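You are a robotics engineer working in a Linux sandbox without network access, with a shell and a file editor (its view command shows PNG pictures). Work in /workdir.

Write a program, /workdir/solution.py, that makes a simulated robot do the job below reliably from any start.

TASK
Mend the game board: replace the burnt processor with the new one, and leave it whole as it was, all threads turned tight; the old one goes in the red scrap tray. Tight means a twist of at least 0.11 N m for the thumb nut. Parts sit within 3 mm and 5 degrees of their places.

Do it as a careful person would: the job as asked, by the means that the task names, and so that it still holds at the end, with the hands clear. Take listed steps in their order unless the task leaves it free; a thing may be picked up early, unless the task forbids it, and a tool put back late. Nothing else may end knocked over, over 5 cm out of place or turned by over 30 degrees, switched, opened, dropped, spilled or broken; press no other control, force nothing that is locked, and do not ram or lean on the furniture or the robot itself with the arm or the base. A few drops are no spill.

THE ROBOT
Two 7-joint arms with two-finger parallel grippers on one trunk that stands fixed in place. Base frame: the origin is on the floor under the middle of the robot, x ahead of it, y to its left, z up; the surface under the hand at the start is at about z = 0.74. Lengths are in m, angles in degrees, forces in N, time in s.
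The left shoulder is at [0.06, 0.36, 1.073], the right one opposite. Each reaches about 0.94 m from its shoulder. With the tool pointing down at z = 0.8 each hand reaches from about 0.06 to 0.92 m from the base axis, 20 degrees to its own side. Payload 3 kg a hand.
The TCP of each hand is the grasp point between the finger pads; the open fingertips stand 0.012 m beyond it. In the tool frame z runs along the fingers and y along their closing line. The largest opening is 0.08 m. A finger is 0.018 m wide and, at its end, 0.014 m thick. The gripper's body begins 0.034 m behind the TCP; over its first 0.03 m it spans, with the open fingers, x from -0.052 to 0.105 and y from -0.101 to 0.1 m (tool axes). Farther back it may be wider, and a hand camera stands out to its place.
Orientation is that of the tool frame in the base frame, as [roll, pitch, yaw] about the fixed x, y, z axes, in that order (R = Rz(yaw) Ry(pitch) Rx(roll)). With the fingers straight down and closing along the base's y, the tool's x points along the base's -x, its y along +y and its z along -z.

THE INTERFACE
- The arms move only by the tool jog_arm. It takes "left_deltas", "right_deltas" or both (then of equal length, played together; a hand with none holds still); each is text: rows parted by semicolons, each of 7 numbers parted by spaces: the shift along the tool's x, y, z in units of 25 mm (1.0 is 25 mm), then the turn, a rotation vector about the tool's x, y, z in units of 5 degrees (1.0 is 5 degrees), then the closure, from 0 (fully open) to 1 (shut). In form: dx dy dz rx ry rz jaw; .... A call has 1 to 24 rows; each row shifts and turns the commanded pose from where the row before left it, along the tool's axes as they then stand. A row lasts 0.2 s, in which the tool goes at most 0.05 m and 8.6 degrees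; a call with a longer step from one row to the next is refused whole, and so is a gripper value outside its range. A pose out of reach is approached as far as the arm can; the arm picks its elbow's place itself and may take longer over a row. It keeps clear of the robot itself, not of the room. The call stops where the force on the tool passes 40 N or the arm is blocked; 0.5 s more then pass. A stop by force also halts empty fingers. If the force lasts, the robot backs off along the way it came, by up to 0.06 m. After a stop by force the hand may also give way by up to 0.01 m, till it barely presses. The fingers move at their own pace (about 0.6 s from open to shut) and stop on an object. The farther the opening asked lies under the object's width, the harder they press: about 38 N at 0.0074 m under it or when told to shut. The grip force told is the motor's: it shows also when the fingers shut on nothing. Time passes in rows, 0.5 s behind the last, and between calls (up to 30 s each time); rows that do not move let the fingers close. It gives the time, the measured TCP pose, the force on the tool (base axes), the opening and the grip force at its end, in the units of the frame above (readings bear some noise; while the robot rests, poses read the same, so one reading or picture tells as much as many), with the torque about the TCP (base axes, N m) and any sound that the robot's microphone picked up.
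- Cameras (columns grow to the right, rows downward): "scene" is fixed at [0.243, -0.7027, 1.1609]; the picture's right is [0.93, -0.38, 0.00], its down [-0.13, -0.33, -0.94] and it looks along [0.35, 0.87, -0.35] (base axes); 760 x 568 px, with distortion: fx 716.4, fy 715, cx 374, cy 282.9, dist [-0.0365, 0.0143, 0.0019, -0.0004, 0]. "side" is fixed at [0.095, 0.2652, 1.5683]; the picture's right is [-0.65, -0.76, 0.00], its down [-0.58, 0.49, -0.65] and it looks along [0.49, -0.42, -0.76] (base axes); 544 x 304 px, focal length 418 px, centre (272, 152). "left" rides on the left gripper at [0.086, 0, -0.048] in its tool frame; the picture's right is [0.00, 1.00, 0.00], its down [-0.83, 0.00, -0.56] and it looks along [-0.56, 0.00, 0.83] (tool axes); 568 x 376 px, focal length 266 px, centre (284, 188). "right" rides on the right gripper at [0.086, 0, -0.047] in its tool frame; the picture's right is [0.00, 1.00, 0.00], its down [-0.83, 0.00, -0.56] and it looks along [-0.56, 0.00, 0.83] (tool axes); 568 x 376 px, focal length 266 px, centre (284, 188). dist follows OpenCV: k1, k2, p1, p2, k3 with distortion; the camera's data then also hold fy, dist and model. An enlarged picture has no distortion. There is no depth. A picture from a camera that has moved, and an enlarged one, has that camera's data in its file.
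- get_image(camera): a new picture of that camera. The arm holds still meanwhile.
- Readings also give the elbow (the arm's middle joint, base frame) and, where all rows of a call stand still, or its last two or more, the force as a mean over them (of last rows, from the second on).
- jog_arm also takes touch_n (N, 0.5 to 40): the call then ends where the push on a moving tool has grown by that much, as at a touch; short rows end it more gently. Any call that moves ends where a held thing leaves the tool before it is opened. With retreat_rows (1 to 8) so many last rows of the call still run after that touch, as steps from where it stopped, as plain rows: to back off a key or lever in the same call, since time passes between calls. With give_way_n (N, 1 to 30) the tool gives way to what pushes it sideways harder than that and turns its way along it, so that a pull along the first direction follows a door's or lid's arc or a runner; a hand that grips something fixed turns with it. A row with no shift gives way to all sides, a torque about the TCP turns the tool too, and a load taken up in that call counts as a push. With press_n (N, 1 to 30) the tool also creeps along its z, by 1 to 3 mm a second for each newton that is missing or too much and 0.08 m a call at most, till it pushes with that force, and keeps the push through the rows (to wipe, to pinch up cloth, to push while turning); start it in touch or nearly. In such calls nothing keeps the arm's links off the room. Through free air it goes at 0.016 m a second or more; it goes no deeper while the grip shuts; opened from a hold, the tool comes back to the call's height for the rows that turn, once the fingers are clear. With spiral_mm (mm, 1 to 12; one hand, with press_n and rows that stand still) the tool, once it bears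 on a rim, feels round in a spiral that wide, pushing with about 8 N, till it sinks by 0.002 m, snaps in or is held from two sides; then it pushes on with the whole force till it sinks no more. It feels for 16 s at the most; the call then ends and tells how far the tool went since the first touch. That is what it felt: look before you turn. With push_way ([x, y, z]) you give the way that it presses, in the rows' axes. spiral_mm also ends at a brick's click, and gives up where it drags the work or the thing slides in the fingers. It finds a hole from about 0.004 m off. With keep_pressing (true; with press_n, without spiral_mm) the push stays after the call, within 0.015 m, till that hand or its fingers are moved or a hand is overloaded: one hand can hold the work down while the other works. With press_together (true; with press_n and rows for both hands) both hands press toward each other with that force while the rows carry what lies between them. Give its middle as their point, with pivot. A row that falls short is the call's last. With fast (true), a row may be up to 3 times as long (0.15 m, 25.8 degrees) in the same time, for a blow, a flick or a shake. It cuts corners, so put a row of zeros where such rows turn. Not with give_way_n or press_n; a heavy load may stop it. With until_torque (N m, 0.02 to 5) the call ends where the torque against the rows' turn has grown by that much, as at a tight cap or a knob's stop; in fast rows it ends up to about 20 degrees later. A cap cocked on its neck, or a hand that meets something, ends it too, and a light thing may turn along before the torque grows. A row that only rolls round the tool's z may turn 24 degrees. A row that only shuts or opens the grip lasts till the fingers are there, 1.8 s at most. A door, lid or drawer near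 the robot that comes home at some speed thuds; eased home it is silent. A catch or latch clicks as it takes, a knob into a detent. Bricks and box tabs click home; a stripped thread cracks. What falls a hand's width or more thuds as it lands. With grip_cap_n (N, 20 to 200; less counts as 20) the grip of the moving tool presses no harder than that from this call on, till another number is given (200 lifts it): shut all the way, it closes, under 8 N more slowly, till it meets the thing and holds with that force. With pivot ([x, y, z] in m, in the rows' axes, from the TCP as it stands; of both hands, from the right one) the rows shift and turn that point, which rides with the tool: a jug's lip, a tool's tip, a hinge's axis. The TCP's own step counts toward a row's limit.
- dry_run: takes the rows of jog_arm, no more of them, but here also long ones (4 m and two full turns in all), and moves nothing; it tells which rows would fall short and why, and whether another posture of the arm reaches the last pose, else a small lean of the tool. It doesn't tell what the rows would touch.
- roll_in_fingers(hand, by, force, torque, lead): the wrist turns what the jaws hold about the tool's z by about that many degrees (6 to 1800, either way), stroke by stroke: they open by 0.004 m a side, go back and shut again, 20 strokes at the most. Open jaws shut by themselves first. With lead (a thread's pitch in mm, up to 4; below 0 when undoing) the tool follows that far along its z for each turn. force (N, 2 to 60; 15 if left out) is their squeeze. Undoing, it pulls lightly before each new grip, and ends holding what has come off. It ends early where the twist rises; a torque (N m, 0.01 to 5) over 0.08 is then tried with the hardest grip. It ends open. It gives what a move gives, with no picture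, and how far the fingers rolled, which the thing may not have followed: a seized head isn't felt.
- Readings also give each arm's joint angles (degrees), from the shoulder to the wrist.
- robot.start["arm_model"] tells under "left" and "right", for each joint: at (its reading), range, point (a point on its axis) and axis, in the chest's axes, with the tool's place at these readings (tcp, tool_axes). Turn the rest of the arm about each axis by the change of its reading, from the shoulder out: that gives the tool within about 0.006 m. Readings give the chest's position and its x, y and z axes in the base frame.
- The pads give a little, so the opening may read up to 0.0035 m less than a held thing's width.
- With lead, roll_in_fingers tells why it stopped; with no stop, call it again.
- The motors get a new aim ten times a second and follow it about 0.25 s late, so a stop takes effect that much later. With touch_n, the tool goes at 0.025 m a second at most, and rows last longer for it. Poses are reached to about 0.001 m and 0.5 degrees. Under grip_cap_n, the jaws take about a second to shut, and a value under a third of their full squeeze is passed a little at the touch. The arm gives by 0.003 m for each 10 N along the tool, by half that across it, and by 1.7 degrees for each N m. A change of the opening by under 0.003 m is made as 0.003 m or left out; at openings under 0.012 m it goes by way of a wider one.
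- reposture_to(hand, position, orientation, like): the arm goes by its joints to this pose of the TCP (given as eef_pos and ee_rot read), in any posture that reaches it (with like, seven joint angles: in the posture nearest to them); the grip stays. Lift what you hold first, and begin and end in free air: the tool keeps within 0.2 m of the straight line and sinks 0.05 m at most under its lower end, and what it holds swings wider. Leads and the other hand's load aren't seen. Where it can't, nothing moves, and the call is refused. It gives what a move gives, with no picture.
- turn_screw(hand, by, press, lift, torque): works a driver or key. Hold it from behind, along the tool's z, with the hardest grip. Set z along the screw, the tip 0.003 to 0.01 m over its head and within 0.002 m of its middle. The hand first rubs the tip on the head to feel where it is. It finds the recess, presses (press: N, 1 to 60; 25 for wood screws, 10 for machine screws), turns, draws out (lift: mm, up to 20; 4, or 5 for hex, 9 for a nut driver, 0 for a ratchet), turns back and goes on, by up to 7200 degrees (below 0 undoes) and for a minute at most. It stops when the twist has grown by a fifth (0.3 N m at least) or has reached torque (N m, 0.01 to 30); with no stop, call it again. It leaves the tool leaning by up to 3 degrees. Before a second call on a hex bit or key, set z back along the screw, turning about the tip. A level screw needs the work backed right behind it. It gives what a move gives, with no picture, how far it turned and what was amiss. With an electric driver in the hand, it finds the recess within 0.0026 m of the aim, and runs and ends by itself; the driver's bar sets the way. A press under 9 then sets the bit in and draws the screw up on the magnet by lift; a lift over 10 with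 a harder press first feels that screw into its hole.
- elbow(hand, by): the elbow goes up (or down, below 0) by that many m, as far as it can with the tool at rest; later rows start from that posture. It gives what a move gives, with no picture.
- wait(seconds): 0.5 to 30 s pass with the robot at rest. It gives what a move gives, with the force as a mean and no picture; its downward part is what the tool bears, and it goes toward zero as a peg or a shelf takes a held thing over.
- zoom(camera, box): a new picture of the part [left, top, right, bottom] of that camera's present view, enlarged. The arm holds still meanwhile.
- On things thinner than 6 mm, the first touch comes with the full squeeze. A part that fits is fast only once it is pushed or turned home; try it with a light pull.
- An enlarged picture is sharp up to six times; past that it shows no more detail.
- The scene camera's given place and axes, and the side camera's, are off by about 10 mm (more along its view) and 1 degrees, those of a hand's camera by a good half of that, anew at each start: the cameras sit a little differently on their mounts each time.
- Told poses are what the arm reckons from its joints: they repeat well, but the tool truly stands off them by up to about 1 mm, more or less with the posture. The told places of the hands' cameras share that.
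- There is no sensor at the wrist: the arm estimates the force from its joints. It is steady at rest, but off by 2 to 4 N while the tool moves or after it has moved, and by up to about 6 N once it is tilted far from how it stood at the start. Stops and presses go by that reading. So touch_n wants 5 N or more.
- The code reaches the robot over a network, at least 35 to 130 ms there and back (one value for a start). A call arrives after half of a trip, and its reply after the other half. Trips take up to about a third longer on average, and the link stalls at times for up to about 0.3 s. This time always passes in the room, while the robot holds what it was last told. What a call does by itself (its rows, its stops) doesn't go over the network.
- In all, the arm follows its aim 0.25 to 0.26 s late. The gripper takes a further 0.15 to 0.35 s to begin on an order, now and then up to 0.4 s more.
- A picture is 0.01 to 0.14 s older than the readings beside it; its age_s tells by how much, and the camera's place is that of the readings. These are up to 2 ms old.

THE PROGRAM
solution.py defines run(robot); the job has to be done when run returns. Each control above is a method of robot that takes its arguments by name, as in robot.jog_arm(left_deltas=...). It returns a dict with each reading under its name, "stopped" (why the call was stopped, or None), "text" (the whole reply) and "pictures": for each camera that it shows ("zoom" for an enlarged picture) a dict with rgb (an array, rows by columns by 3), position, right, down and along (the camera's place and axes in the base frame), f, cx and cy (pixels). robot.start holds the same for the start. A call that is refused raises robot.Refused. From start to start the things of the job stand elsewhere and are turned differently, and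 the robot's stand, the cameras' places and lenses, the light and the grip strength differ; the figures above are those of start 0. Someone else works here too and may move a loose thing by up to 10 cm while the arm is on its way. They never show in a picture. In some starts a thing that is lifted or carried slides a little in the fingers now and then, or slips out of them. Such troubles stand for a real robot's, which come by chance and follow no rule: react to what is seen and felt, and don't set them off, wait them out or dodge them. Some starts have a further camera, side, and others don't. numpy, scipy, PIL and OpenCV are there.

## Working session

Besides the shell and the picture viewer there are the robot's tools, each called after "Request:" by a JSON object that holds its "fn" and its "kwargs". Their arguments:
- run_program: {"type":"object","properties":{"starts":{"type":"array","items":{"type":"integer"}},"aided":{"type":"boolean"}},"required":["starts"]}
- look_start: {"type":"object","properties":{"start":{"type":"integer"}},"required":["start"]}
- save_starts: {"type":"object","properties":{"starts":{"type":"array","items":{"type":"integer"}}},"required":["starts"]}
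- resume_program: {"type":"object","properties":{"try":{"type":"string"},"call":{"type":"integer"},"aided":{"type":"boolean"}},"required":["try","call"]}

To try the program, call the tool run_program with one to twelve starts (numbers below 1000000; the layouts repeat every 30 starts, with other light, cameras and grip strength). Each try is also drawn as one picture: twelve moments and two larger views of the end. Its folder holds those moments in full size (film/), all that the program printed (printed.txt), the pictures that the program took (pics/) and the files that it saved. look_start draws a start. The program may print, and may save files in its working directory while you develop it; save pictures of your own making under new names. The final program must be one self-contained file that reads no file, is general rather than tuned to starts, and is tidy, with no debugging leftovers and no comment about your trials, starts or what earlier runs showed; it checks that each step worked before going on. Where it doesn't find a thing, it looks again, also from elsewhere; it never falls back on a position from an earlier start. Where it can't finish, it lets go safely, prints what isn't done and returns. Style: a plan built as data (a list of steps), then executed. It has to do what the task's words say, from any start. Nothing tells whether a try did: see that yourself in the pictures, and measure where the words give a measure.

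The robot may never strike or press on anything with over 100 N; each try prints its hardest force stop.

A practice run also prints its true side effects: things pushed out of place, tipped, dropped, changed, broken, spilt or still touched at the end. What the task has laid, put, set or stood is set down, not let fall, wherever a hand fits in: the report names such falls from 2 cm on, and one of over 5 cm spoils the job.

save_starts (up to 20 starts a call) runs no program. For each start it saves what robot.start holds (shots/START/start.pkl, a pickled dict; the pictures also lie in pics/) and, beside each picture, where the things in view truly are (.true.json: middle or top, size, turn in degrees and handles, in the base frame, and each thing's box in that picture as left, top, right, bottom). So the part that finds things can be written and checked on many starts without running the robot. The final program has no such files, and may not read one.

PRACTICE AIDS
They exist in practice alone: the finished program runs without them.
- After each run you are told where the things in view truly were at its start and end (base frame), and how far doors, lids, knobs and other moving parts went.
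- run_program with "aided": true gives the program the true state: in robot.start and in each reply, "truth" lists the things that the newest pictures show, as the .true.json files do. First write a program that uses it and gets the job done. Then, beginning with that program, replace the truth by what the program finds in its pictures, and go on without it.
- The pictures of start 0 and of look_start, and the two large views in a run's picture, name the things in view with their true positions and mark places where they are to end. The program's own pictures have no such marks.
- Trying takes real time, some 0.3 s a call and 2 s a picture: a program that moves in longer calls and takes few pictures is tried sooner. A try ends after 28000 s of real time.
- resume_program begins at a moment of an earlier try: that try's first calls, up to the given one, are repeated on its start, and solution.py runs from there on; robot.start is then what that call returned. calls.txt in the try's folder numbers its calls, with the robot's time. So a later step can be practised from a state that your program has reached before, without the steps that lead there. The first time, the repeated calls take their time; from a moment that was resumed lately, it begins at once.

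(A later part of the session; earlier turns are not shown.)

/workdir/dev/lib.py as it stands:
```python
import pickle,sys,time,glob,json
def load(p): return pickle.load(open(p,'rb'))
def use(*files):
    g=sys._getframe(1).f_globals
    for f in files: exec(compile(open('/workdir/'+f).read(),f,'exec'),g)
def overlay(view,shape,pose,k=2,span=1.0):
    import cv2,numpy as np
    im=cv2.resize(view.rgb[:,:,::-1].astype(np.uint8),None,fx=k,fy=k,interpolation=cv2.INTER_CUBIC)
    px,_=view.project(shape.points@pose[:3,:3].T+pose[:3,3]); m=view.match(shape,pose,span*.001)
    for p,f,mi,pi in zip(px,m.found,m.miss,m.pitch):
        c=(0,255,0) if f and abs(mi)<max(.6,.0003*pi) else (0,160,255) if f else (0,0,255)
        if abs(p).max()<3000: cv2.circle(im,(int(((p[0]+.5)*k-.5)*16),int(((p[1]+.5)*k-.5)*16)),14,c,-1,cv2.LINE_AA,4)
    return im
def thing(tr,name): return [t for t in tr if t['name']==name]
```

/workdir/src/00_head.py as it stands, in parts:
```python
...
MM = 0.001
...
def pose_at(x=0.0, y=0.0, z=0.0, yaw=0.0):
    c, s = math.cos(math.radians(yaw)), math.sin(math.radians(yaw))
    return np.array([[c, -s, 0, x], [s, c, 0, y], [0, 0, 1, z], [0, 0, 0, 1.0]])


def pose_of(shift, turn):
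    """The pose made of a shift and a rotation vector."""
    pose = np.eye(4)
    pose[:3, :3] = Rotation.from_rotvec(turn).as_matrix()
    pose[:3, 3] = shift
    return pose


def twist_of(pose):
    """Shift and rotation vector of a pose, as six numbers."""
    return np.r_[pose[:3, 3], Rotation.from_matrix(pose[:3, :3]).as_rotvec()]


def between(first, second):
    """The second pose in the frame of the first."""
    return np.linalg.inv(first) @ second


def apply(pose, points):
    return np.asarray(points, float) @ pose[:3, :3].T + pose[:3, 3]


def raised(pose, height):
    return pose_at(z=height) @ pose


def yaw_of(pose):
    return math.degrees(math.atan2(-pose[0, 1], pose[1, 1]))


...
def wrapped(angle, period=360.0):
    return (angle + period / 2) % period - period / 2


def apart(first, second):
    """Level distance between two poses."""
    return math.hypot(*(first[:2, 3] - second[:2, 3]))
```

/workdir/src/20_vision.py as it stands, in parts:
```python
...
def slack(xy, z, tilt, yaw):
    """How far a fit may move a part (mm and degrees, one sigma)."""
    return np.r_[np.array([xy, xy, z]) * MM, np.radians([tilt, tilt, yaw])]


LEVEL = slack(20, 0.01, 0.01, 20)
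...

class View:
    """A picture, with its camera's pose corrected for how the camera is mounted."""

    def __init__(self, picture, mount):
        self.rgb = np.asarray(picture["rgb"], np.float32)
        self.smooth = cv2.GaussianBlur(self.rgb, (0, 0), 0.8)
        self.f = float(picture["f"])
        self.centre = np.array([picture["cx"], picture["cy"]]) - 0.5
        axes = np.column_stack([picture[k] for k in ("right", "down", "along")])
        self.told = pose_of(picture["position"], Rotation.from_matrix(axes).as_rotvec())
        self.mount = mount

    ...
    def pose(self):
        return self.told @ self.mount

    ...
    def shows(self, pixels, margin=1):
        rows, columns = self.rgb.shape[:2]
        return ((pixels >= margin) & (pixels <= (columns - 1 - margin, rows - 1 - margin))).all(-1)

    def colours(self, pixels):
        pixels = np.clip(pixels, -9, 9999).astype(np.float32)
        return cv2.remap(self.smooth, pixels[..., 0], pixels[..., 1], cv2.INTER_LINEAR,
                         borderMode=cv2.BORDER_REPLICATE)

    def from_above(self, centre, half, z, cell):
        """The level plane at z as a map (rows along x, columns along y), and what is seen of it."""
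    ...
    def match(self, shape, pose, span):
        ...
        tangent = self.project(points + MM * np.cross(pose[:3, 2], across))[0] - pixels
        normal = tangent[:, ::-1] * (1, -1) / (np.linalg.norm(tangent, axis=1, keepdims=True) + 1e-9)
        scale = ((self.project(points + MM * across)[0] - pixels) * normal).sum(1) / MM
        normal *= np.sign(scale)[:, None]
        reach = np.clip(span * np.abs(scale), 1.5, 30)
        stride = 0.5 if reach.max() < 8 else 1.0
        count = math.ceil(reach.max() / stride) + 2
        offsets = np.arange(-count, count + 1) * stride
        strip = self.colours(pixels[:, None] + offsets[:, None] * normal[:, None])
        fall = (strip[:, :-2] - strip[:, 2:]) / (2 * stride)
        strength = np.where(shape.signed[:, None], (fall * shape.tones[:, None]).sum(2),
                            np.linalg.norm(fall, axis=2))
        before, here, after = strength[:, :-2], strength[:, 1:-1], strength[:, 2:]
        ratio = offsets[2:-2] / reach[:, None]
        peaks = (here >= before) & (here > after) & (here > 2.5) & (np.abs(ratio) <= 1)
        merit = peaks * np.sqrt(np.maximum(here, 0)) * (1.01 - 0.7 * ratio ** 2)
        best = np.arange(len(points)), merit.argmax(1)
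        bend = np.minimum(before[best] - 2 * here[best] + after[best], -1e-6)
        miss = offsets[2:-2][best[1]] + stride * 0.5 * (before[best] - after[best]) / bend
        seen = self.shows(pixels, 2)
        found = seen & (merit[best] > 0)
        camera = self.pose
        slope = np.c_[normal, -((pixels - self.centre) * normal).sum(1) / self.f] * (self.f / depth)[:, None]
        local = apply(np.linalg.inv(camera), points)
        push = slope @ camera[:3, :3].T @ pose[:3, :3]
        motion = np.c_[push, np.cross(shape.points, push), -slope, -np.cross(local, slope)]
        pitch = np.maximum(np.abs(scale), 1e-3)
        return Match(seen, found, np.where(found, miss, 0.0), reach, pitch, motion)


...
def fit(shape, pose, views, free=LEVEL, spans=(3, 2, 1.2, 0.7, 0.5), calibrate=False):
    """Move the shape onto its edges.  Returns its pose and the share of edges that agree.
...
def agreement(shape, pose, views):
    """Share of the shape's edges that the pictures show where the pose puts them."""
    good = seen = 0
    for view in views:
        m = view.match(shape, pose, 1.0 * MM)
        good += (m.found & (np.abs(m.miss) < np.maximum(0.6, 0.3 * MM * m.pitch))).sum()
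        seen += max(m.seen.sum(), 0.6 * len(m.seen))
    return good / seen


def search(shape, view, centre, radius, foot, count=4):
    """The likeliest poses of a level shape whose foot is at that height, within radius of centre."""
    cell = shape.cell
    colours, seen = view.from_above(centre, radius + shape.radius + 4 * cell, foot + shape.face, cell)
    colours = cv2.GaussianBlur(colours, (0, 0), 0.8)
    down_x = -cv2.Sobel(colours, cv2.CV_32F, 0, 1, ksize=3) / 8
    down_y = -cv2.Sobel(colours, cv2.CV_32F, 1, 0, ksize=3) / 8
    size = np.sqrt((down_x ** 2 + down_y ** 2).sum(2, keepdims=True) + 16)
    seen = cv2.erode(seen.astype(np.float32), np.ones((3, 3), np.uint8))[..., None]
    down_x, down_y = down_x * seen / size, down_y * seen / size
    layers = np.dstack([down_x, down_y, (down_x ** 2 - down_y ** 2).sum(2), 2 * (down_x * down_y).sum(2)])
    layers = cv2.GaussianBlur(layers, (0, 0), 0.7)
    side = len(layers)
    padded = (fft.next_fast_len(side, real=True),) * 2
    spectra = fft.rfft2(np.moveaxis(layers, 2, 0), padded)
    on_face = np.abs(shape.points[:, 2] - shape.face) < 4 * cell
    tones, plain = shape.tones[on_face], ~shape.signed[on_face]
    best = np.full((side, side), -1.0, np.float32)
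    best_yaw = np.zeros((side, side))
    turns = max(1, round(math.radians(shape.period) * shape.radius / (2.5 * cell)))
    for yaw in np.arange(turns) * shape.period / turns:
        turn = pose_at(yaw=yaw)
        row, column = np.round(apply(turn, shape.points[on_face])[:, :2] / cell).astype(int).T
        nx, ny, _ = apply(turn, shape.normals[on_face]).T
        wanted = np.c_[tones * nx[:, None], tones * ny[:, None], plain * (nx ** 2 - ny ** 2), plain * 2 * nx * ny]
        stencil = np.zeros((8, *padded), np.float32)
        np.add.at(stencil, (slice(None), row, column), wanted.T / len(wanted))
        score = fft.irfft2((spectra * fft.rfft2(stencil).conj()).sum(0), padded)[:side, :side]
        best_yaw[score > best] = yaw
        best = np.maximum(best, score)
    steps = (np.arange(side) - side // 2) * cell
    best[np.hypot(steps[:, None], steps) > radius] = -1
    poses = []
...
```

```bash
cd /workdir
cat > src/10_shapes.py <<'E'

# --------------------------------------------------------------------------
# Models of the parts, in millimetres, with z = 0 at the foot
# --------------------------------------------------------------------------

# What the inside of an edge has more of than the outside.
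LIGHT = np.array([0.58, 0.58, 0.58])
DARK = -LIGHT
GOLD = np.array([0.62, 0.30, -0.72])
BLUE = np.array([0.10, 0.45, 0.89])
RED = np.array([0.72, -0.56, -0.41])
ANY = np.zeros(3)

# When an edge shows: always, only on the camera's side, only on the far side.
ALWAYS, NEAR, FAR = 0, 1, -1


def line(start, end, z, tone, gap=1.5, side=ALWAYS):
    """Edge points along a line that has the inside on its left."""
    start, run = np.array(start, float), np.subtract(end, start)
    length = np.linalg.norm(run)
    count = max(1, round(length / gap))
    return [(*(start + run * (i + 0.5) / count), z, run[1] / length, -run[0] / length, 0, *tone, side)
            for i in range(count)]


def outline(corners, z, tone, gap=1.5, side=ALWAYS):
    return [point for start, end in zip(corners, corners[1:] + corners[:1])
            for point in line(start, end, z, tone, gap, side)]


def box(x, y, dx, dy, z, tone, gap=1.5, side=ALWAYS):
    corners = [(x + i * dx / 2, y + j * dy / 2) for i, j in ((-1, -1), (1, -1), (1, 1), (-1, 1))]
    return outline(corners, z, tone, gap, side)


def block(x, y, dx, dy, foot, top, tone, gap=1.5):
    """The silhouette of a block of one colour."""
    return box(x, y, dx, dy, top, tone, gap, FAR) + box(x, y, dx, dy, foot, tone, gap, NEAR)


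def circle(x, y, radius, z, tone, gap=1.5, side=ALWAYS):
    count = 4 * max(3, round(math.pi * radius / gap / 2))
    angles = (np.arange(count) + 0.5) * 2 * math.pi / count
    return [(x + radius * c, y + radius * s, z, c, s, 0, *tone, side)
            for c, s in zip(np.cos(angles), np.sin(angles))]


def frame(z, tone, side=ALWAYS):
    """The straight sides of a 50 mm square with round corners."""
    return [point for point in box(0, 0, 50, 50, z, tone, 2, side) if min(map(abs, point[:2])) < 21.5]


def cut_square(half, cut):
    return [(cut - half, -half), (half, -half), (half, half), (-half, half), (-half, cut - half)]


class Shape:
    """Edge points of a part.  Its face, at that height, is searched for on a grid of cells."""

    def __init__(self, edges, face, cell, period, colour=None):
        edges = np.array(edges, float)
        self.points, self.normals = edges[:, :3] * MM, edges[:, 3:6]
        self.tones, self.sides = edges[:, 6:9], edges[:, 9]
        self.signed = self.tones.any(1)
        self.radius = np.hypot(*self.points[:, :2].T).max()
        self.face, self.cell, self.period, self.colour = face * MM, cell * MM, period, colour


STUDS = ((-20, 20), (20, -20))


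def board_edges():
    edges = box(0, -20, 136, 212, 14, ANY, 5)
    for y in -66.1 + 4.45 * np.arange(22):
        edges += line((-67, y - 1.45), (-59, y - 1.45), 14, GOLD, 4)
        edges += line((-58.3, y - 1), (-58.3, y + 1), 14, GOLD)
        edges += line((-59, y + 1.45), (-67, y + 1.45), 14, GOLD, 4)
    for x in (-24, -2, 20, 42):
        edges += block(x, -82, 13, 34, 14, 18.5, DARK, 3)
    for x, y, dx, dy in ((-22, 64, 24, 12), (20, 64, 30, 12), (-46, 0, 8, 26), (48, -2, 8, 22)):
        edges += block(x, y, dx, dy, 14, 17, DARK, 2.5)
    for x in (-62, 62):
        edges += circle(x, 80, 2.65, 15.5, LIGHT) + circle(x, -120, 2.65, 15.5, LIGHT)
    return edges + block(-48, -86, 9, 30, 14, 23, LIGHT, 3)


def guard_edges():
    rings = circle(0, 0, 22.5, 6, DARK, 2)
    for outer, inner in ((17.65, 15.8), (11.7, 9.85), (5.7, 3.85)):
        rings += circle(0, 0, outer, 6, LIGHT, 2) + circle(0, 0, inner, 6, DARK, 2)
    edges = frame(6, LIGHT) + [point for point in rings if min(map(abs, point[:2])) > 1.6]
    return edges + [point for x, y in STUDS for point in circle(x, y, 2.75, 6, DARK, 1)]


def fan_edges():
    edges = frame(15, ANY) + frame(0, DARK, NEAR) + circle(0, 0, 23.4, 15, DARK, 2)
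    edges += circle(0, 0, 9.55, 14.5, LIGHT, 1)
    return edges + [point for x, y in STUDS for point in circle(x, y, 2.75, 15, DARK, 1)]


def sink_edges():
    edges = []
    for i in range(11):
        x, low, high = 4.85 * (i - 5), -16 if i > 8 else -25, 16 if i < 2 else 25
        edges += line((x + 0.75, low), (x + 0.75, high), 20, BLUE if i < 10 else ANY, 5)
        edges += line((x - 0.75, high), (x - 0.75, low), 20, BLUE if i > 0 else ANY, 5)
        edges += 4 * line((x - 0.5, low), (x + 0.5, low), 20, ANY)
        edges += 4 * line((x + 0.5, high), (x - 0.5, high), 20, ANY)
    return edges


def processor_edges():
    return (outline(cut_square(13.6, 5.7), 8, ANY) + outline(cut_square(15, 6.3), 0, DARK, 3, NEAR)
            + outline([(-12, -7.4), (-7.4, -12), (-4.1, -4.1)], 8, GOLD, 0.6))


def nut_edges():
    return (circle(0, 0, 2.25, 11, DARK, 0.4) + circle(0, 0, 8.4, 10.3, GOLD, 1.2, FAR)
            + circle(0, 0, 8.4, 0, ANY, 2, NEAR))


BOARD = Shape(board_edges(), 15, 2, 360)
GUARD = Shape(guard_edges(), 6, 1, 180)
FAN = Shape(fan_edges(), 15, 1, 180)
SINK = Shape(sink_edges(), 20, 1, 180)
PROCESSOR = Shape(processor_edges(), 8, 0.8, 360)
NUT = Shape(nut_edges(), 11, 0.7, 0)
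TRAY = Shape(block(0, 0, 96, 100, 0, 16, RED, 4), 8, 3, 90)

E
python3 - <<'E'
import re
p='/workdir/src/20_vision.py'; s=open(p).read()
s=s.replace('''    """A picture, with its camera's pose corrected for how the camera is mounted."""

    def __init__(self, picture, mount):''','''    """A hand camera's picture, anchored on the tool's reading and corrected for the camera's mount."""

    def __init__(self, picture, tcp, offset, mount):''')
s=s.replace('''        axes = np.column_stack([picture[k] for k in ("right", "down", "along")])
        self.told = pose_of(picture["position"], Rotation.from_matrix(axes).as_rotvec())
''','''        axes = camera_axes(picture)
        self.told = pose_of(tcp + axes.apply(offset), axes.as_rotvec())
''')
s=s.replace('''class View:''','''def camera_axes(picture):
    return Rotation.from_matrix(np.column_stack([picture[k] for k in ("right", "down", "along")]))


class View:''')
s=s.replace('''        seen = self.shows(pixels, 2)
        found = seen & (merit[best] > 0)
        camera = self.pose
''','''        camera = self.pose
        seen = self.shows(pixels, 2) & (shape.sides * ((camera[:3, 3] - points) * across).sum(1) >= 0)
        found = seen & (merit[best] > 0)
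''')
s=s.replace("seen += max(m.seen.sum(), 0.6 * len(m.seen))","seen += max(m.seen.sum(), 0.4 * len(m.seen))")
s=s.replace('''    on_face = np.abs(shape.points[:, 2] - shape.face) < 4 * cell
    tones, plain = shape.tones[on_face], ~shape.signed[on_face]
''','''    lens = view.pose[:3, 3] - (centre[0], centre[1], foot)
    lean = (shape.points[:, 2:] - shape.face) * -lens[:2] / (lens[2] - shape.face)
''')
s=s.replace('''        row, column = np.round(apply(turn, shape.points[on_face])[:, :2] / cell).astype(int).T
        nx, ny, _ = apply(turn, shape.normals[on_face]).T
''','''        normals = apply(turn, shape.normals)
        shown = shape.sides * (normals @ lens) >= 0
        row, column = np.round((apply(turn, shape.points)[:, :2] + lean)[shown] / cell).astype(int).T
        (nx, ny, _), tones, plain = normals[shown].T, shape.tones[shown], ~shape.signed[shown]
''')
open(p,'w').write(s)
E
cat >> dev/lib.py <<'E'
import numpy as np
from scipy.spatial.transform import Rotation
OFF=np.array([[0,1,0],[-.8264,0,-.5631],[-.5631,0,.8264]])@np.array([.0857,0,-.0478])
def tool(d):
    r=d['read']; side=d['side']; T=np.eye(4); T[:3,:3]=Rotation.from_euler('xyz',r[side+'_ee_rot'],degrees=True).as_matrix(); T[:3,3]=r[side+'_eef_pos']; return T
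E
cat > dev/t9.py <<'E'
from lib import *
use('src/00_head.py','src/10_shapes.py','src/20_vision.py')
np.set_printoptions(precision=2,suppress=True,linewidth=170)
def mk(d,k,M): return View(d[k],tool(d)[:3,3],OFF,M)
out={}
for s in (0,2,4,7,11):
    D=load(f'/workdir/runs/011_start{s}/data.pkl')
    for side in ('left','right'):
        ds=[d for d in D if d['side']==side and d['tag']=='board']
        g=thing(ds[0]['truth'],'fan guard')[0]; P=pose_at(*g['centre'][:2],.74,g['yaw']+90)
        vs=[mk(d,'pic',np.eye(4)) for d in ds]
        t=time.time(); qs=[]; ps=[]
        for v in vs:
            c=search(BOARD,v,P[:2,3]+[.03,.04],.13,.74,1)[0]
            p,q=fit(BOARD,c,[v],slack(20,20,1,20),(6,4,3,2,1.2,.8)); ps.append(p); qs.append(q)
        A=[];b=[]
        for v,p in zip(vs,ps):
            A.append(np.c_[np.eye(3)[:,:2],-v.told[:3,:3]]); b.append(p[:3,3]-[0,0,.74])
        x=np.linalg.lstsq(np.vstack(A),np.concatenate(b),rcond=None)[0]
        M=pose_of(x[2:],[0,0,0])
        for v in vs: v.mount=M
        p,q=fit(BOARD,pose_at(x[0],x[1],.74,yaw_of(ps[0])),vs,LEVEL,(3,2,1.5,1.2,1,.7,.5,.5),True)
        M=vs[0].mount; tw=twist_of(M)
        print(s,side,'mount',tw[:3]*1e3,np.degrees(tw[3:]),'pose err',(p-P)[:2,3]*1e3,round(yaw_of(p)-yaw_of(P),2),'q %.2f'%q,np.array(qs),'%.1fs'%(time.time()-t))
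        r=[]
        for v,d in zip(vs,ds):
            p1,q=fit(BOARD,p,[v],slack(20,20,.01,20),(1,.7,.5)); z=mk(d,'zoom',M)
            p2,q2=fit(GUARD,raised(p,.06),[z],slack(20,20,.01,20),(1,.7,.5))
            n=[fit(NUT,p@pose_at(x*MM,y*MM,.066),[z],LEVEL,(1,.7,.5)) for x,y in STUDS]
            r.append([*(between(p,p1)[:3,3]*1e3),yaw_of(p1)-yaw_of(p),q,*(between(p,p2)[:3,3]*1e3-[0,0,60]),q2,*(between(p,n[0][0])[:2,3]*1e3-STUDS[0]),n[0][1],*(between(p,n[1][0])[:2,3]*1e3-STUDS[1]),n[1][1]])
        print('    mean',np.mean(r,0)); print('    std ',np.std(r,0))
        out[s,side]=(M,p)
pickle.dump(out,open('/tmp/v/cal1.pkl','wb'))
E
cd dev; python3 t9.py
```

```text
0 left mount [-0.06 -1.94 -3.52] [ 0.29 -0.05 -0.06] pose err [ 0.1  -0.09] 0.44 q 0.60 [0.63 0.62 0.67 0.69 0.47 0.6  0.69] 5.1s
    mean [-0.01  0.04 -0.04 -0.01  0.61 -0.01  0.39 -0.06  0.79  0.06 -0.    0.72  0.08 -0.09  0.66]
    std  [0.13 0.11 0.3  0.03 0.07 0.13 0.09 0.14 0.01 0.14 0.1  0.08 0.11 0.09 0.09]
0 right mount [-9.15  2.98  5.12] [ 0.3  -0.34 -0.02] pose err [ 3.9  -7.48] -0.01 q 0.24 [0.67 0.38 0.3  0.71 0.24 0.7  0.52] 4.8s
    mean [ 0.14 -0.29  0.64 -0.09  0.3   0.04  0.05  0.05  0.2   0.    0.    0.19 -0.22 -0.07  0.18]
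    std  [0.29 0.67 0.51 0.28 0.06 0.49 0.32 0.99 0.03 0.44 0.61 0.05 0.21 0.19 0.09]
2 left mount [ 3.34 -2.54 -1.7 ] [ 0.   -0.35 -0.32] pose err [0.11 0.28] -0.14 q 0.61 [0.7  0.64 0.7  0.56 0.24 0.21 0.56] 5.1s
    mean [ 0.01  0.01 -0.04  0.01  0.62 -0.09  0.44 -0.02  0.82 -0.1   0.03  0.76 -0.02 -0.04  0.66]
    std  [0.08 0.07 0.22 0.04 0.06 0.11 0.13 0.11 0.02 0.1  0.11 0.05 0.14 0.1  0.07]
2 right mount [0.61 2.83 0.32] [ 0.59 -0.77 -0.5 ] pose err [-4.32  2.22] -0.19 q 0.26 [0.63 0.6  0.59 0.63 0.21 0.18 0.59] 5.9s
    mean [-0.31  0.05  0.33 -0.11  0.37  0.04  0.23 -0.43  0.24 -0.13 -0.1   0.27 -0.1   0.38  0.26]
    std  [0.62 0.61 0.55 0.31 0.09 0.59 0.55 0.73 0.05 0.45 0.43 0.15 0.45 0.29 0.18]
4 left mount [-12.11  -2.06  -6.11] [-0.11 -0.09  0.21] pose err [-6.54 -3.58] 0.07 q 0.31 [0.66 0.66 0.64 0.79 0.57 0.27 0.71] 5.5s
    mean [-0.01 -0.47  0.02  0.01  0.39  0.04  0.03 -0.39  0.29 -0.19  0.17  0.28 -0.18 -0.05  0.28]
    std  [0.35 0.54 0.69 0.15 0.12 0.21 0.53 0.31 0.2  0.24 0.38 0.17 0.27 0.19 0.12]
4 right mount [-4.2   3.16 -4.25] [-0.01 -0.37 -0.15] pose err [ 0.13 -4.66] 1.61 q 0.24 [0.56 0.4  0.26 0.2  0.24 0.31 0.27] 6.4s
    mean [ 0.09 -0.12 -0.76 -0.16  0.31 -0.28  0.05  0.37  0.24 -0.04  0.26  0.21  0.26 -0.12  0.25]
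    std  [0.54 0.53 0.86 0.42 0.1  0.62 0.59 0.99 0.03 0.38 0.24 0.04 0.33 0.23 0.06]
7 left mount [-25.7    1.5    0.23] [ 0.28 -0.27  0.44] pose err [ -2.48 -34.1 ] -1.24 q 0.17 [0.43 0.34 0.31 0.2  0.15 0.15 0.2 ] 6.1s
    mean [ 0.21 -0.17 -0.15  0.1   0.18 -0.35 -0.46 -0.79  0.17 -0.06  0.47  0.18  0.36  0.07  0.12]
    std  [0.32 0.23 0.85 0.26 0.03 0.78 0.59 1.55 0.04 0.37 0.27 0.07 0.45 0.21 0.06]
7 right mount [-2.17 -1.6   2.14] [0.25 0.07 0.15] pose err [ 0.46 -0.7 ] -0.71 q 0.62 [0.68 0.58 0.63 0.7  0.5  0.67 0.52] 6.3s
    mean [ 0.02  0.02  0.01 -0.    0.63 -0.09  0.41  0.05  0.82 -0.02  0.07  0.65  0.06  0.01  0.66]
    std  [0.07 0.09 0.28 0.02 0.07 0.11 0.08 0.1  0.01 0.15 0.11 0.03 0.22 0.11 0.05]
11 left mount [-19.84  -8.17  -6.18] [ 0.54 -0.33  0.26] pose err [-14.18 -31.4 ] 0.02 q 0.16 [0.65 0.42 0.23 0.24 0.26 0.18 0.16] 5.8s
    mean [-0.16 -0.12 -0.09 -0.08  0.18 -0.09  0.05  0.21  0.18 -0.18 -0.18  0.25  0.    0.03  0.07]
    std  [0.21 0.37 0.93 0.14 0.08 0.5  1.02 1.48 0.02 0.43 0.38 0.09 0.33 0.35 0.05]
11 right mount [-0.39 -5.31  4.56] [-0.12 -0.07 -0.09] pose err [ 0.02 -1.82] -0.46 q 0.58 [0.45 0.43 0.23 0.46 0.47 0.19 0.24] 5.5s
    mean [-0.    0.02 -0.01  0.    0.59 -0.18  0.42 -0.04  0.81 -0.11  0.08  0.71 -0.1   0.05  0.66]
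    std  [0.09 0.13 0.18 0.03 0.06 0.12 0.17 0.06 0.02 0.16 0.18 0.08 0.21 0.28 0.06]
```

```bash
cd /workdir; python3 - <<'E'
p='/workdir/src/20_vision.py'; s=open(p).read()
s=s.replace('''        self.smooth = cv2.GaussianBlur(self.rgb, (0, 0), 0.8)
''','''        self.blurred = {}
''')
s=s.replace('''    def colours(self, pixels):
        pixels = np.clip(pixels, -9, 9999).astype(np.float32)
        return cv2.remap(self.smooth, pixels[..., 0], pixels[..., 1], cv2.INTER_LINEAR,
''','''    def colours(self, pixels, blur=1):
        if blur not in self.blurred:
            self.blurred[blur] = cv2.GaussianBlur(self.rgb, (0, 0), 0.8 * blur)
        pixels = np.clip(pixels, -9, 9999).astype(np.float32)
        return cv2.remap(self.blurred[blur], pixels[..., 0], pixels[..., 1], cv2.INTER_LINEAR,
''')
s=s.replace('''        strip = self.colours(pixels[:, None] + offsets[:, None] * normal[:, None])
        fall = (strip[:, :-2] - strip[:, 2:]) / (2 * stride)
''','''        blur = max(1, round(np.median(reach) / 3.5))
        strip = self.colours(pixels[:, None] + offsets[:, None] * normal[:, None], blur)
        fall = (strip[:, :-2] - strip[:, 2:]) * blur / (2 * stride)
''')
s=s.replace('''        found = seen & (merit[best] > 0)
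''','''        found = seen & (merit[best] > 0) & ~(shape.fine & (span > 1.6 * MM))
''')
s=s.replace("shown = shape.sides * (normals @ lens) >= 0","shown = (shape.sides * (normals @ lens) >= 0) & ~shape.fine")
open(p,'w').write(s)
p='/workdir/src/10_shapes.py'; s=open(p).read()
s=s.replace('''    def __init__(self, edges, face, cell, period, colour=None):
        edges = np.array(edges, float)
''','''    def __init__(self, edges, face, cell, period, fine=(), colour=None):
        self.fine = np.arange(len(edges) + len(fine)) >= len(edges)
        edges = np.array([*edges, *fine], float)
''')
a=s.index('def board_edges'); b=s.index('def guard_edges')
s=s[:a]+'''def board_edges():
    edges = box(0, -20, 136, 212, 14, GREEN, 4) + box(-63.2, -19.4, 9.6, 96.3, 14, GOLD, 2.2)
    for x in (-24, -2, 20, 42):
        edges += block(x, -82, 13, 34, 14, 18.5, DARK, 3)
    for x, y, dx, dy in ((-22, 64, 24, 12), (20, 64, 30, 12), (-46, 0, 8, 26), (48, -2, 8, 22)):
        edges += block(x, y, dx, dy, 14, 17, DARK, 2.5)
    for x in (-62, 62):
        edges += circle(x, 80, 2.65, 15.5, LIGHT) + circle(x, -120, 2.65, 15.5, LIGHT)
    return edges + block(-48, -86, 9, 30, 14, 23, LIGHT, 3)


def connector_edges():
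    return [point for y in -66.1 + 4.45 * np.arange(22)
            for point in line((-67, y - 1.45), (-59, y - 1.45), 14, GOLD, 4)
            + line((-59, y + 1.45), (-67, y + 1.45), 14, GOLD, 4)]


'''+s[b:]
s=s.replace("BOARD = Shape(board_edges(), 15, 2, 360)","BOARD = Shape(board_edges(), 15, 2, 360, connector_edges())")
s=s.replace("ANY = np.zeros(3)","GREEN = np.array([-0.62, 0.45, -0.64])\nANY = np.zeros(3)")
open(p,'w').write(s)
E
cat > dev/t10.py <<'E'
from lib import *
use('src/00_head.py','src/10_shapes.py','src/20_vision.py')
np.set_printoptions(precision=2,suppress=True,linewidth=190)
def mk(d,k,M): return View(d[k],tool(d)[:3,3],OFF,M)
for s in (0,2,4,7,11):
    D=load(f'/workdir/runs/011_start{s}/data.pkl')
    for side in ('left','right'):
        ds=[d for d in D if d['side']==side and d['tag']=='board']
        g=thing(ds[0]['truth'],'fan guard')[0]; P=pose_at(*g['centre'][:2],.74,g['yaw']+90)
        o=[]
        for d in ds:
            v=mk(d,'pic',np.eye(4))
            c=search(BOARD,v,P[:2,3]+[.03,.04],.13,.74,1)[0]
            p,q=fit(BOARD,c,[v],slack(20,20,1,20),(7,5,4,3,2,2,1.2,.8))
            o.append('%2.0f/%2.0f>%2.0f/%1.0f %.2f'%(apart(c,P)*1e3,abs(wrapped(yaw_of(c)-yaw_of(P))),apart(p,P)*1e3,abs(wrapped(yaw_of(p)-yaw_of(P))),q))
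        print(s,side[0],' | '.join(o))
E
cd dev; python3 t10.py
```

```text
0 l  4/ 0> 5/0 0.63 |  6/ 0> 5/0 0.56 |  4/ 0> 5/0 0.65 |  4/ 0> 5/0 0.68 |  4/ 0> 4/0 0.39 |  4/ 0> 5/0 0.57 |  4/ 0> 5/0 0.68
0 r  6/ 0> 8/0 0.65 |  6/ 0> 8/0 0.57 | 16/ 0>15/0 0.44 |  6/ 0> 9/0 0.71 | 39/ 0>38/0 0.19 |  8/ 0> 8/0 0.66 |  4/ 0> 8/0 0.68
2 l  3/ 0> 3/0 0.70 |  4/ 0> 4/0 0.62 |  4/ 0> 3/0 0.70 |  4/ 0> 4/0 0.53 | 28/ 6>28/6 0.12 |  4/ 0> 3/0 0.63 |  4/ 2> 4/0 0.53
2 r  8/ 0> 8/0 0.62 |  8/ 0> 7/0 0.56 |  8/ 0> 8/0 0.53 |  8/ 2> 9/0 0.54 | 33/ 6>31/6 0.11 | 33/ 6>31/6 0.13 |  8/ 2> 8/1 0.56
4 l  4/ 0> 6/0 0.68 |  4/ 0> 6/0 0.61 |  6/ 0> 7/0 0.63 |  6/ 0> 7/0 0.76 |  6/ 0> 7/0 0.56 |  6/ 0> 6/0 0.71 |  6/ 0> 7/0 0.66
4 r  4/ 4> 2/4 0.22 |  2/ 0> 4/1 0.63 | 23/10>24/7 0.19 | 29/ 4>28/4 0.14 |  2/ 2> 2/1 0.40 | 40/ 4>44/1 0.30 | 47/177>49/177 0.15
7 l  6/ 1> 5/0 0.72 |  6/ 1> 4/0 0.57 |  8/ 1> 5/0 0.40 |  9/ 5>10/6 0.22 | 42/ 3>39/1 0.21 |  4/ 1> 7/0 0.65 |  4/ 1> 5/0 0.68
7 r  4/ 1> 2/1 0.68 |  3/ 1> 2/1 0.56 |  2/ 1> 1/1 0.60 |  3/ 1> 2/1 0.71 | 50/ 1>49/1 0.24 |  3/ 1> 3/1 0.63 |  6/ 1> 1/1 0.64
11 l  6/ 1> 3/0 0.66 |  7/ 1> 3/0 0.62 |  6/ 1> 3/0 0.66 | 12/ 1> 4/0 0.76 | 54/ 1>54/2 0.16 |  4/ 1> 4/0 0.69 | 43/ 1>39/0 0.27
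11 r  4/ 1> 2/1 0.63 |  4/ 1> 2/1 0.58 |  3/ 1> 0/0 0.54 |  4/ 1> 2/1 0.59 |  4/ 1> 3/1 0.43 |  3/ 1> 3/1 0.63 |  2/ 3> 1/1 0.63
```

```bash
cd /workdir/dev; cat > t11.py <<'E'
from lib import *
use('src/00_head.py','src/10_shapes.py','src/20_vision.py')
def mk(d,k,M): return View(d[k],tool(d)[:3,3],OFF,M)
ims=[]
for s,side,i in ((0,'right',4),(2,'right',5),(4,'right',2),(4,'right',6),(7,'left',3),(11,'left',6)):
    d=[d for d in load(f'/workdir/runs/011_start{s}/data.pkl') if d['side']==side and d['tag']=='board'][i]
    g=thing(d['truth'],'fan guard')[0]; P=pose_at(*g['centre'][:2],.74,g['yaw']+90)
    v=mk(d,'pic',load('/tmp/v/cal0.pkl')[s,side][0])
    p,q=fit(BOARD,P,[v],slack(20,20,1,20),(3,2,2,1.2,.8))
    ims.append(cv2.resize(overlay(v,BOARD,p,2),None,fx=.68,fy=.68,interpolation=cv2.INTER_AREA))
cv2.imwrite('/tmp/v/a.png',np.vstack([np.hstack(ims[i:i+2]) for i in(0,2,4)]))
E
python3 t11.py
```

```text
(no output)
```

View /tmp/v/a.png

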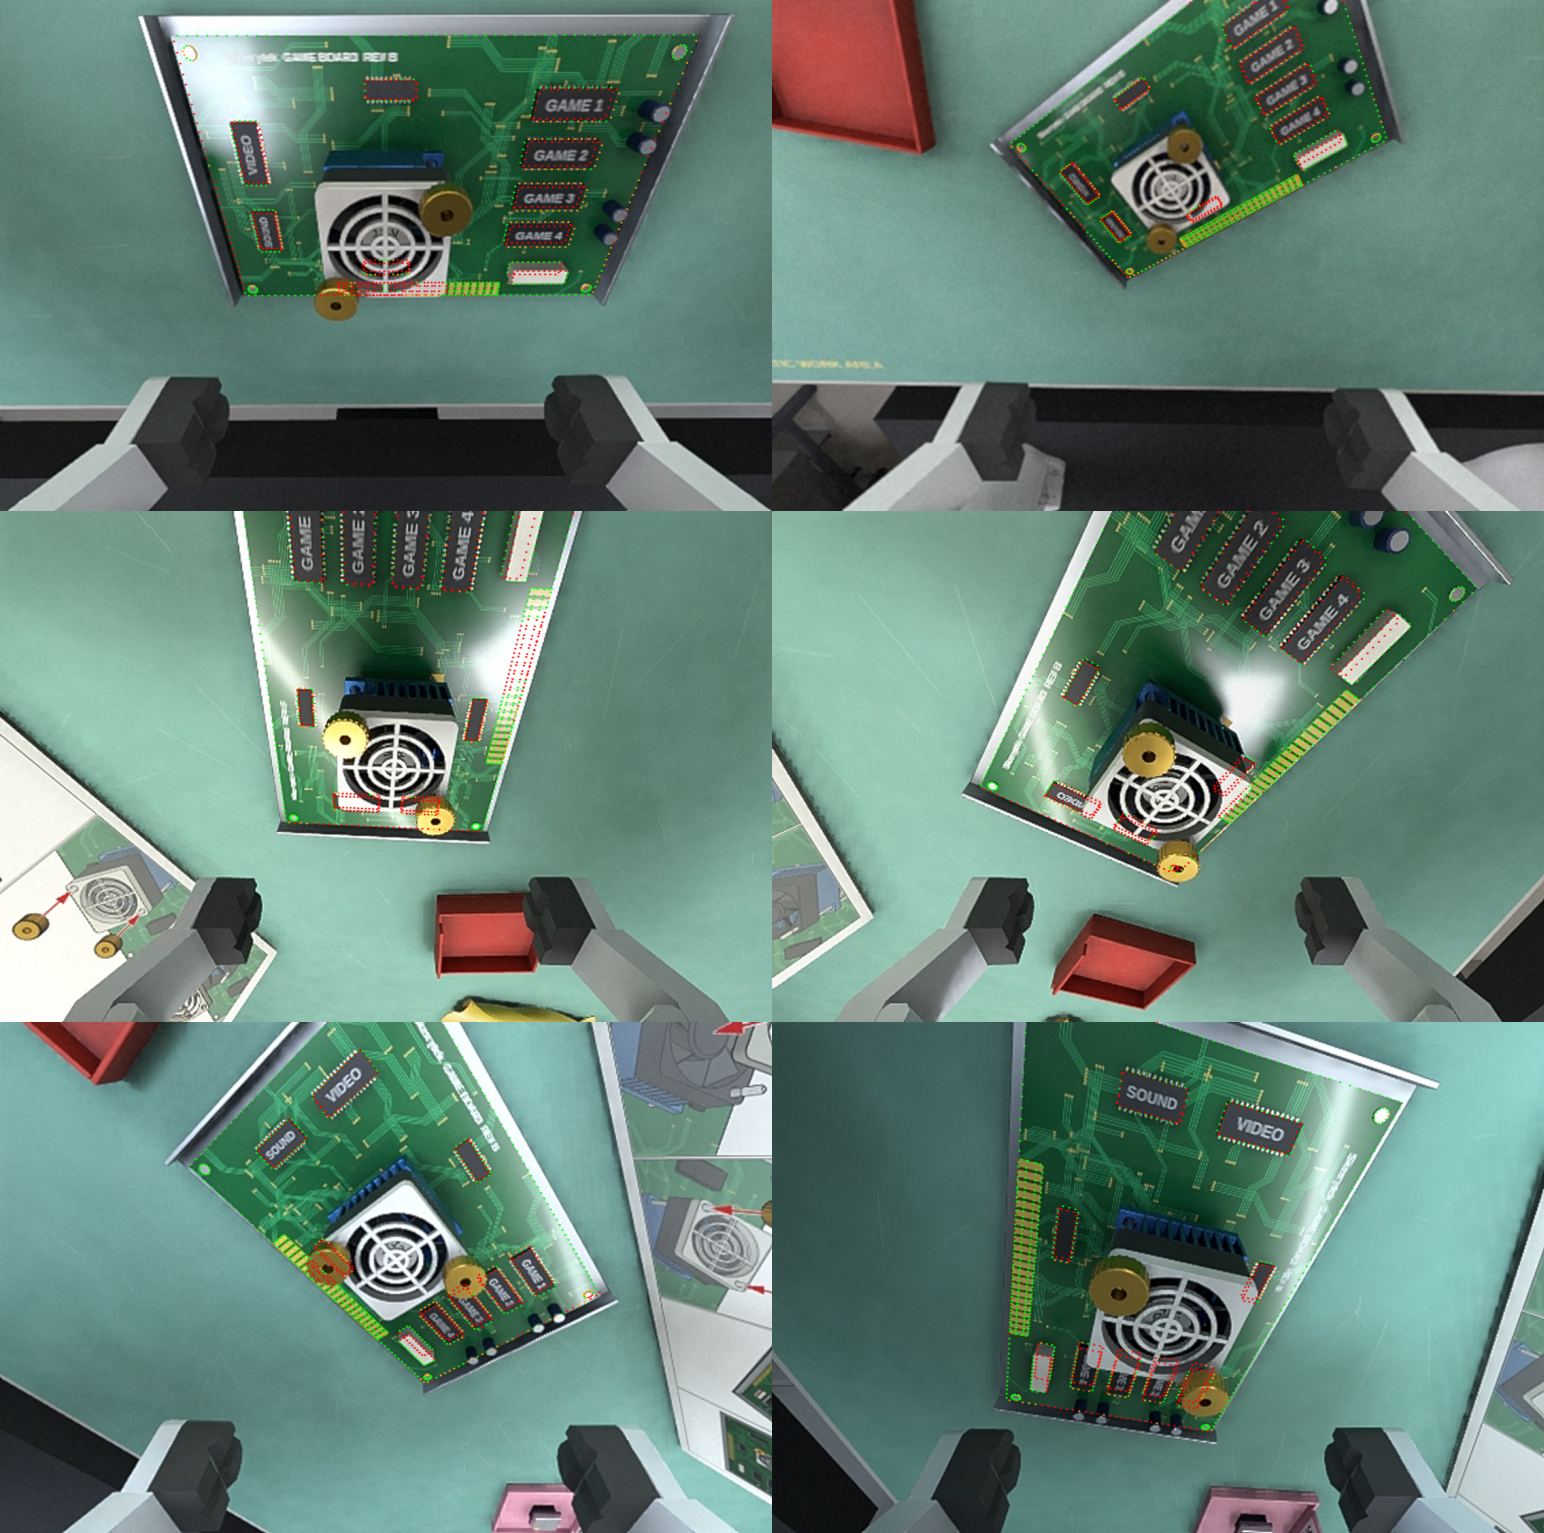

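```bash
cd /workdir; python3 - <<'E'
p='/workdir/src/20_vision.py'; s=open(p).read()
a=s.index('def search(')
s=s[:a]+'''def edge_layers(colours, seen, tone):
    """Two maps that hold the direction of the edges of one tone, whatever their contrast."""
    shades = colours @ tone.astype(np.float32) if tone.any() else colours
    x, y = (np.atleast_3d(cv2.Sobel(shades, cv2.CV_32F, i, 1 - i, ksize=3)) / -8 for i in (0, 1))
    size = np.sqrt((x ** 2 + y ** 2).sum(2, keepdims=True) + 6)
    x, y = x * seen / size, y * seen / size
    layers = (x[..., 0], y[..., 0]) if tone.any() else ((x ** 2 - y ** 2).sum(2), 2 * (x * y).sum(2))
    return [cv2.GaussianBlur(layer, (0, 0), 0.7) for layer in layers]


def search(shape, view, centre, radius, foot, yaws=None, count=4):
    """The likeliest poses of a level shape whose foot is at that height, within radius of centre."""
    cell = shape.cell
    colours, seen = view.from_above(centre, radius + shape.radius + 4 * cell, foot + shape.face, cell)
    colours = cv2.GaussianBlur(colours, (0, 0), 0.7)
    seen = cv2.erode(seen.astype(np.float32), np.ones((3, 3), np.uint8))[..., None]
    tones, kinds = np.unique(shape.tones, axis=0, return_inverse=True)
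    layers = np.array([layer for tone in tones for layer in edge_layers(colours, seen, tone)])
    side = len(colours)
    padded = (fft.next_fast_len(side, real=True),) * 2
    spectra = fft.rfft2(layers, padded)
    lens = view.pose[:3, 3] - (centre[0], centre[1], foot)
    lean = (shape.points[:, 2:] - shape.face) * -lens[:2] / (lens[2] - shape.face)
    if yaws is None:
        turns = max(1, round(math.radians(shape.period) * shape.radius / (2.5 * cell)))
        yaws = np.arange(turns) * shape.period / turns
    best, best_yaw = np.full((side, side), -1.0, np.float32), np.zeros((side, side))
    for yaw in yaws:
        turn = pose_at(yaw=yaw)
        normals = apply(turn, shape.normals)
        shown = (shape.sides * (normals @ lens) >= 0) & ~shape.fine
        row, column = np.round((apply(turn, shape.points)[:, :2] + lean)[shown] / cell).astype(int).T
        (x, y, _), signed, layer = normals[shown].T, shape.signed[shown], 2 * kinds.ravel()[shown]
        stencil = np.zeros((len(layers), *padded), np.float32)
        np.add.at(stencil, (layer, row, column), np.where(signed, x, x * x - y * y) / len(row))
        np.add.at(stencil, (layer + 1, row, column), np.where(signed, y, 2 * x * y) / len(row))
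        score = fft.irfft2((spectra * fft.rfft2(stencil).conj()).sum(0), padded)[:side, :side]
        best_yaw[score > best] = yaw
        best = np.maximum(best, score)
    steps = (np.arange(side) - side // 2) * cell
    best[np.hypot(steps[:, None], steps) > radius] = -1
    poses = []
    while len(poses) < count and best.max() > 0.05:
        row, column = np.unravel_index(best.argmax(), best.shape)
        poses.append((best.max(), pose_at(centre[0] + steps[row], centre[1] + steps[column], foot,
                                          best_yaw[row, column])))
        cv2.circle(best, (int(column), int(row)), 4, -1, -1)
    return poses

'''
open(p,'w').write(s)
p='/workdir/src/10_shapes.py'; s=open(p).read()
s=s.replace("GREEN = np.array([-0.62, 0.45, -0.64])","GREEN = np.array([-0.55, 0.80, -0.25])\nGREY = -GREEN")
s=s.replace("GOLD = np.array([0.62, 0.30, -0.72])","GOLD = np.array([0.62, 0.15, -0.77])")
s=s.replace("18.5, DARK, 3","18.5, GREY, 3").replace("14, 17, DARK, 2.5","14, 17, GREY, 2.5")
s=s.replace("BOARD = Shape(board_edges(), 15, 2, 360","BOARD = Shape(board_edges(), 15, 2.5, 360")
open(p,'w').write(s)
E
cat > dev/t10.py <<'E'
from lib import *
use('src/00_head.py','src/10_shapes.py','src/20_vision.py')
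np.set_printoptions(precision=2,suppress=True,linewidth=190)
def mk(d,k,M): return View(d[k],tool(d)[:3,3],OFF,M)
t=time.time()
for s in (0,2,4,7,11):
    D=load(f'/workdir/runs/011_start{s}/data.pkl')
    for side in ('left','right'):
        ds=[d for d in D if d['side']==side and d['tag']=='board']
        g=thing(ds[0]['truth'],'fan guard')[0]; P=pose_at(*g['centre'][:2],.74,g['yaw']+90)
        o=[]
        for d in ds:
            v=mk(d,'pic',np.eye(4))
            cs=search(BOARD,v,P[:2,3]+[.03,.04],.13,.74,count=2); c=cs[0][1]
            p,q=fit(BOARD,c,[v],slack(20,20,1,20),(7,5,4,3,2,2,1.2,.8))
            o.append('%.2f,%.2f %2.0f/%1.0f %.2f'%(cs[0][0],cs[1][0],apart(p,P)*1e3,abs(wrapped(yaw_of(p)-yaw_of(P))),q))
        print(s,side[0],' | '.join(o))
print(time.time()-t)
E
cd dev; python3 t10.py
```

```text
0 l 0.65,0.25  5/0 0.60 | 0.63,0.23  5/0 0.58 | 0.59,0.24  5/0 0.59 | 0.65,0.29  5/0 0.56 | 0.61,0.28  4/0 0.46 | 0.67,0.30  5/0 0.62 | 0.61,0.23  5/0 0.62
0 r 0.63,0.26  8/0 0.63 | 0.56,0.29  8/0 0.59 | 0.34,0.17  8/0 0.58 | 0.50,0.27  8/0 0.72 | 0.53,0.28  8/0 0.45 | 0.70,0.29  8/0 0.66 | 0.41,0.28  8/0 0.63
2 l 0.64,0.25  3/0 0.68 | 0.58,0.23  4/0 0.58 | 0.57,0.21  3/0 0.61 | 0.62,0.29  3/0 0.49 | 0.55,0.26  4/0 0.58 | 0.63,0.26  3/0 0.67 | 0.54,0.23  4/0 0.43
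2 r 0.62,0.26  8/0 0.57 | 0.57,0.21  7/1 0.54 | 0.53,0.22  8/0 0.58 | 0.47,0.25  8/1 0.61 | 0.55,0.27  9/0 0.52 | 0.64,0.27  9/0 0.67 | 0.42,0.20  7/0 0.54
4 l 0.57,0.27  6/0 0.77 | 0.49,0.24  6/0 0.68 | 0.60,0.26  6/0 0.66 | 0.56,0.25  7/0 0.66 | 0.50,0.23  7/0 0.43 | 0.57,0.29  6/0 0.60 | 0.50,0.26  7/0 0.61
4 r 0.46,0.22  5/1 0.80 | 0.36,0.25  4/1 0.73 | 0.27,0.16  5/1 0.53 | 0.44,0.21  5/1 0.67 | 0.34,0.22  5/1 0.46 | 0.44,0.26  5/1 0.64 | 0.28,0.20  5/1 0.65
7 l 0.64,0.38  5/1 0.74 | 0.52,0.43  5/1 0.69 | 0.50,0.34  5/1 0.66 | 0.51,0.29  6/0 0.59 | 0.40,0.26  6/0 0.47 | 0.58,0.30  7/1 0.66 | 0.39,0.28  5/0 0.65
7 r 0.72,0.32  2/1 0.71 | 0.63,0.28  2/1 0.67 | 0.50,0.23  1/1 0.61 | 0.54,0.29  2/1 0.70 | 0.54,0.28  3/1 0.50 | 0.66,0.29  2/1 0.65 | 0.41,0.33  1/1 0.59
11 l 0.62,0.29  3/0 0.71 | 0.50,0.32  3/0 0.67 | 0.50,0.34  3/0 0.64 | 0.61,0.38  4/0 0.68 | 0.45,0.34  4/0 0.49 | 0.64,0.36  4/0 0.66 | 0.46,0.33  4/0 0.63
11 r 0.61,0.37  2/1 0.68 | 0.54,0.34  2/1 0.62 | 0.36,0.25  0/0 0.44 | 0.49,0.29  2/0 0.70 | 0.45,0.30  3/0 0.42 | 0.63,0.33  3/0 0.57 | 0.33,0.27  1/1 0.59
26.061742067337036
```

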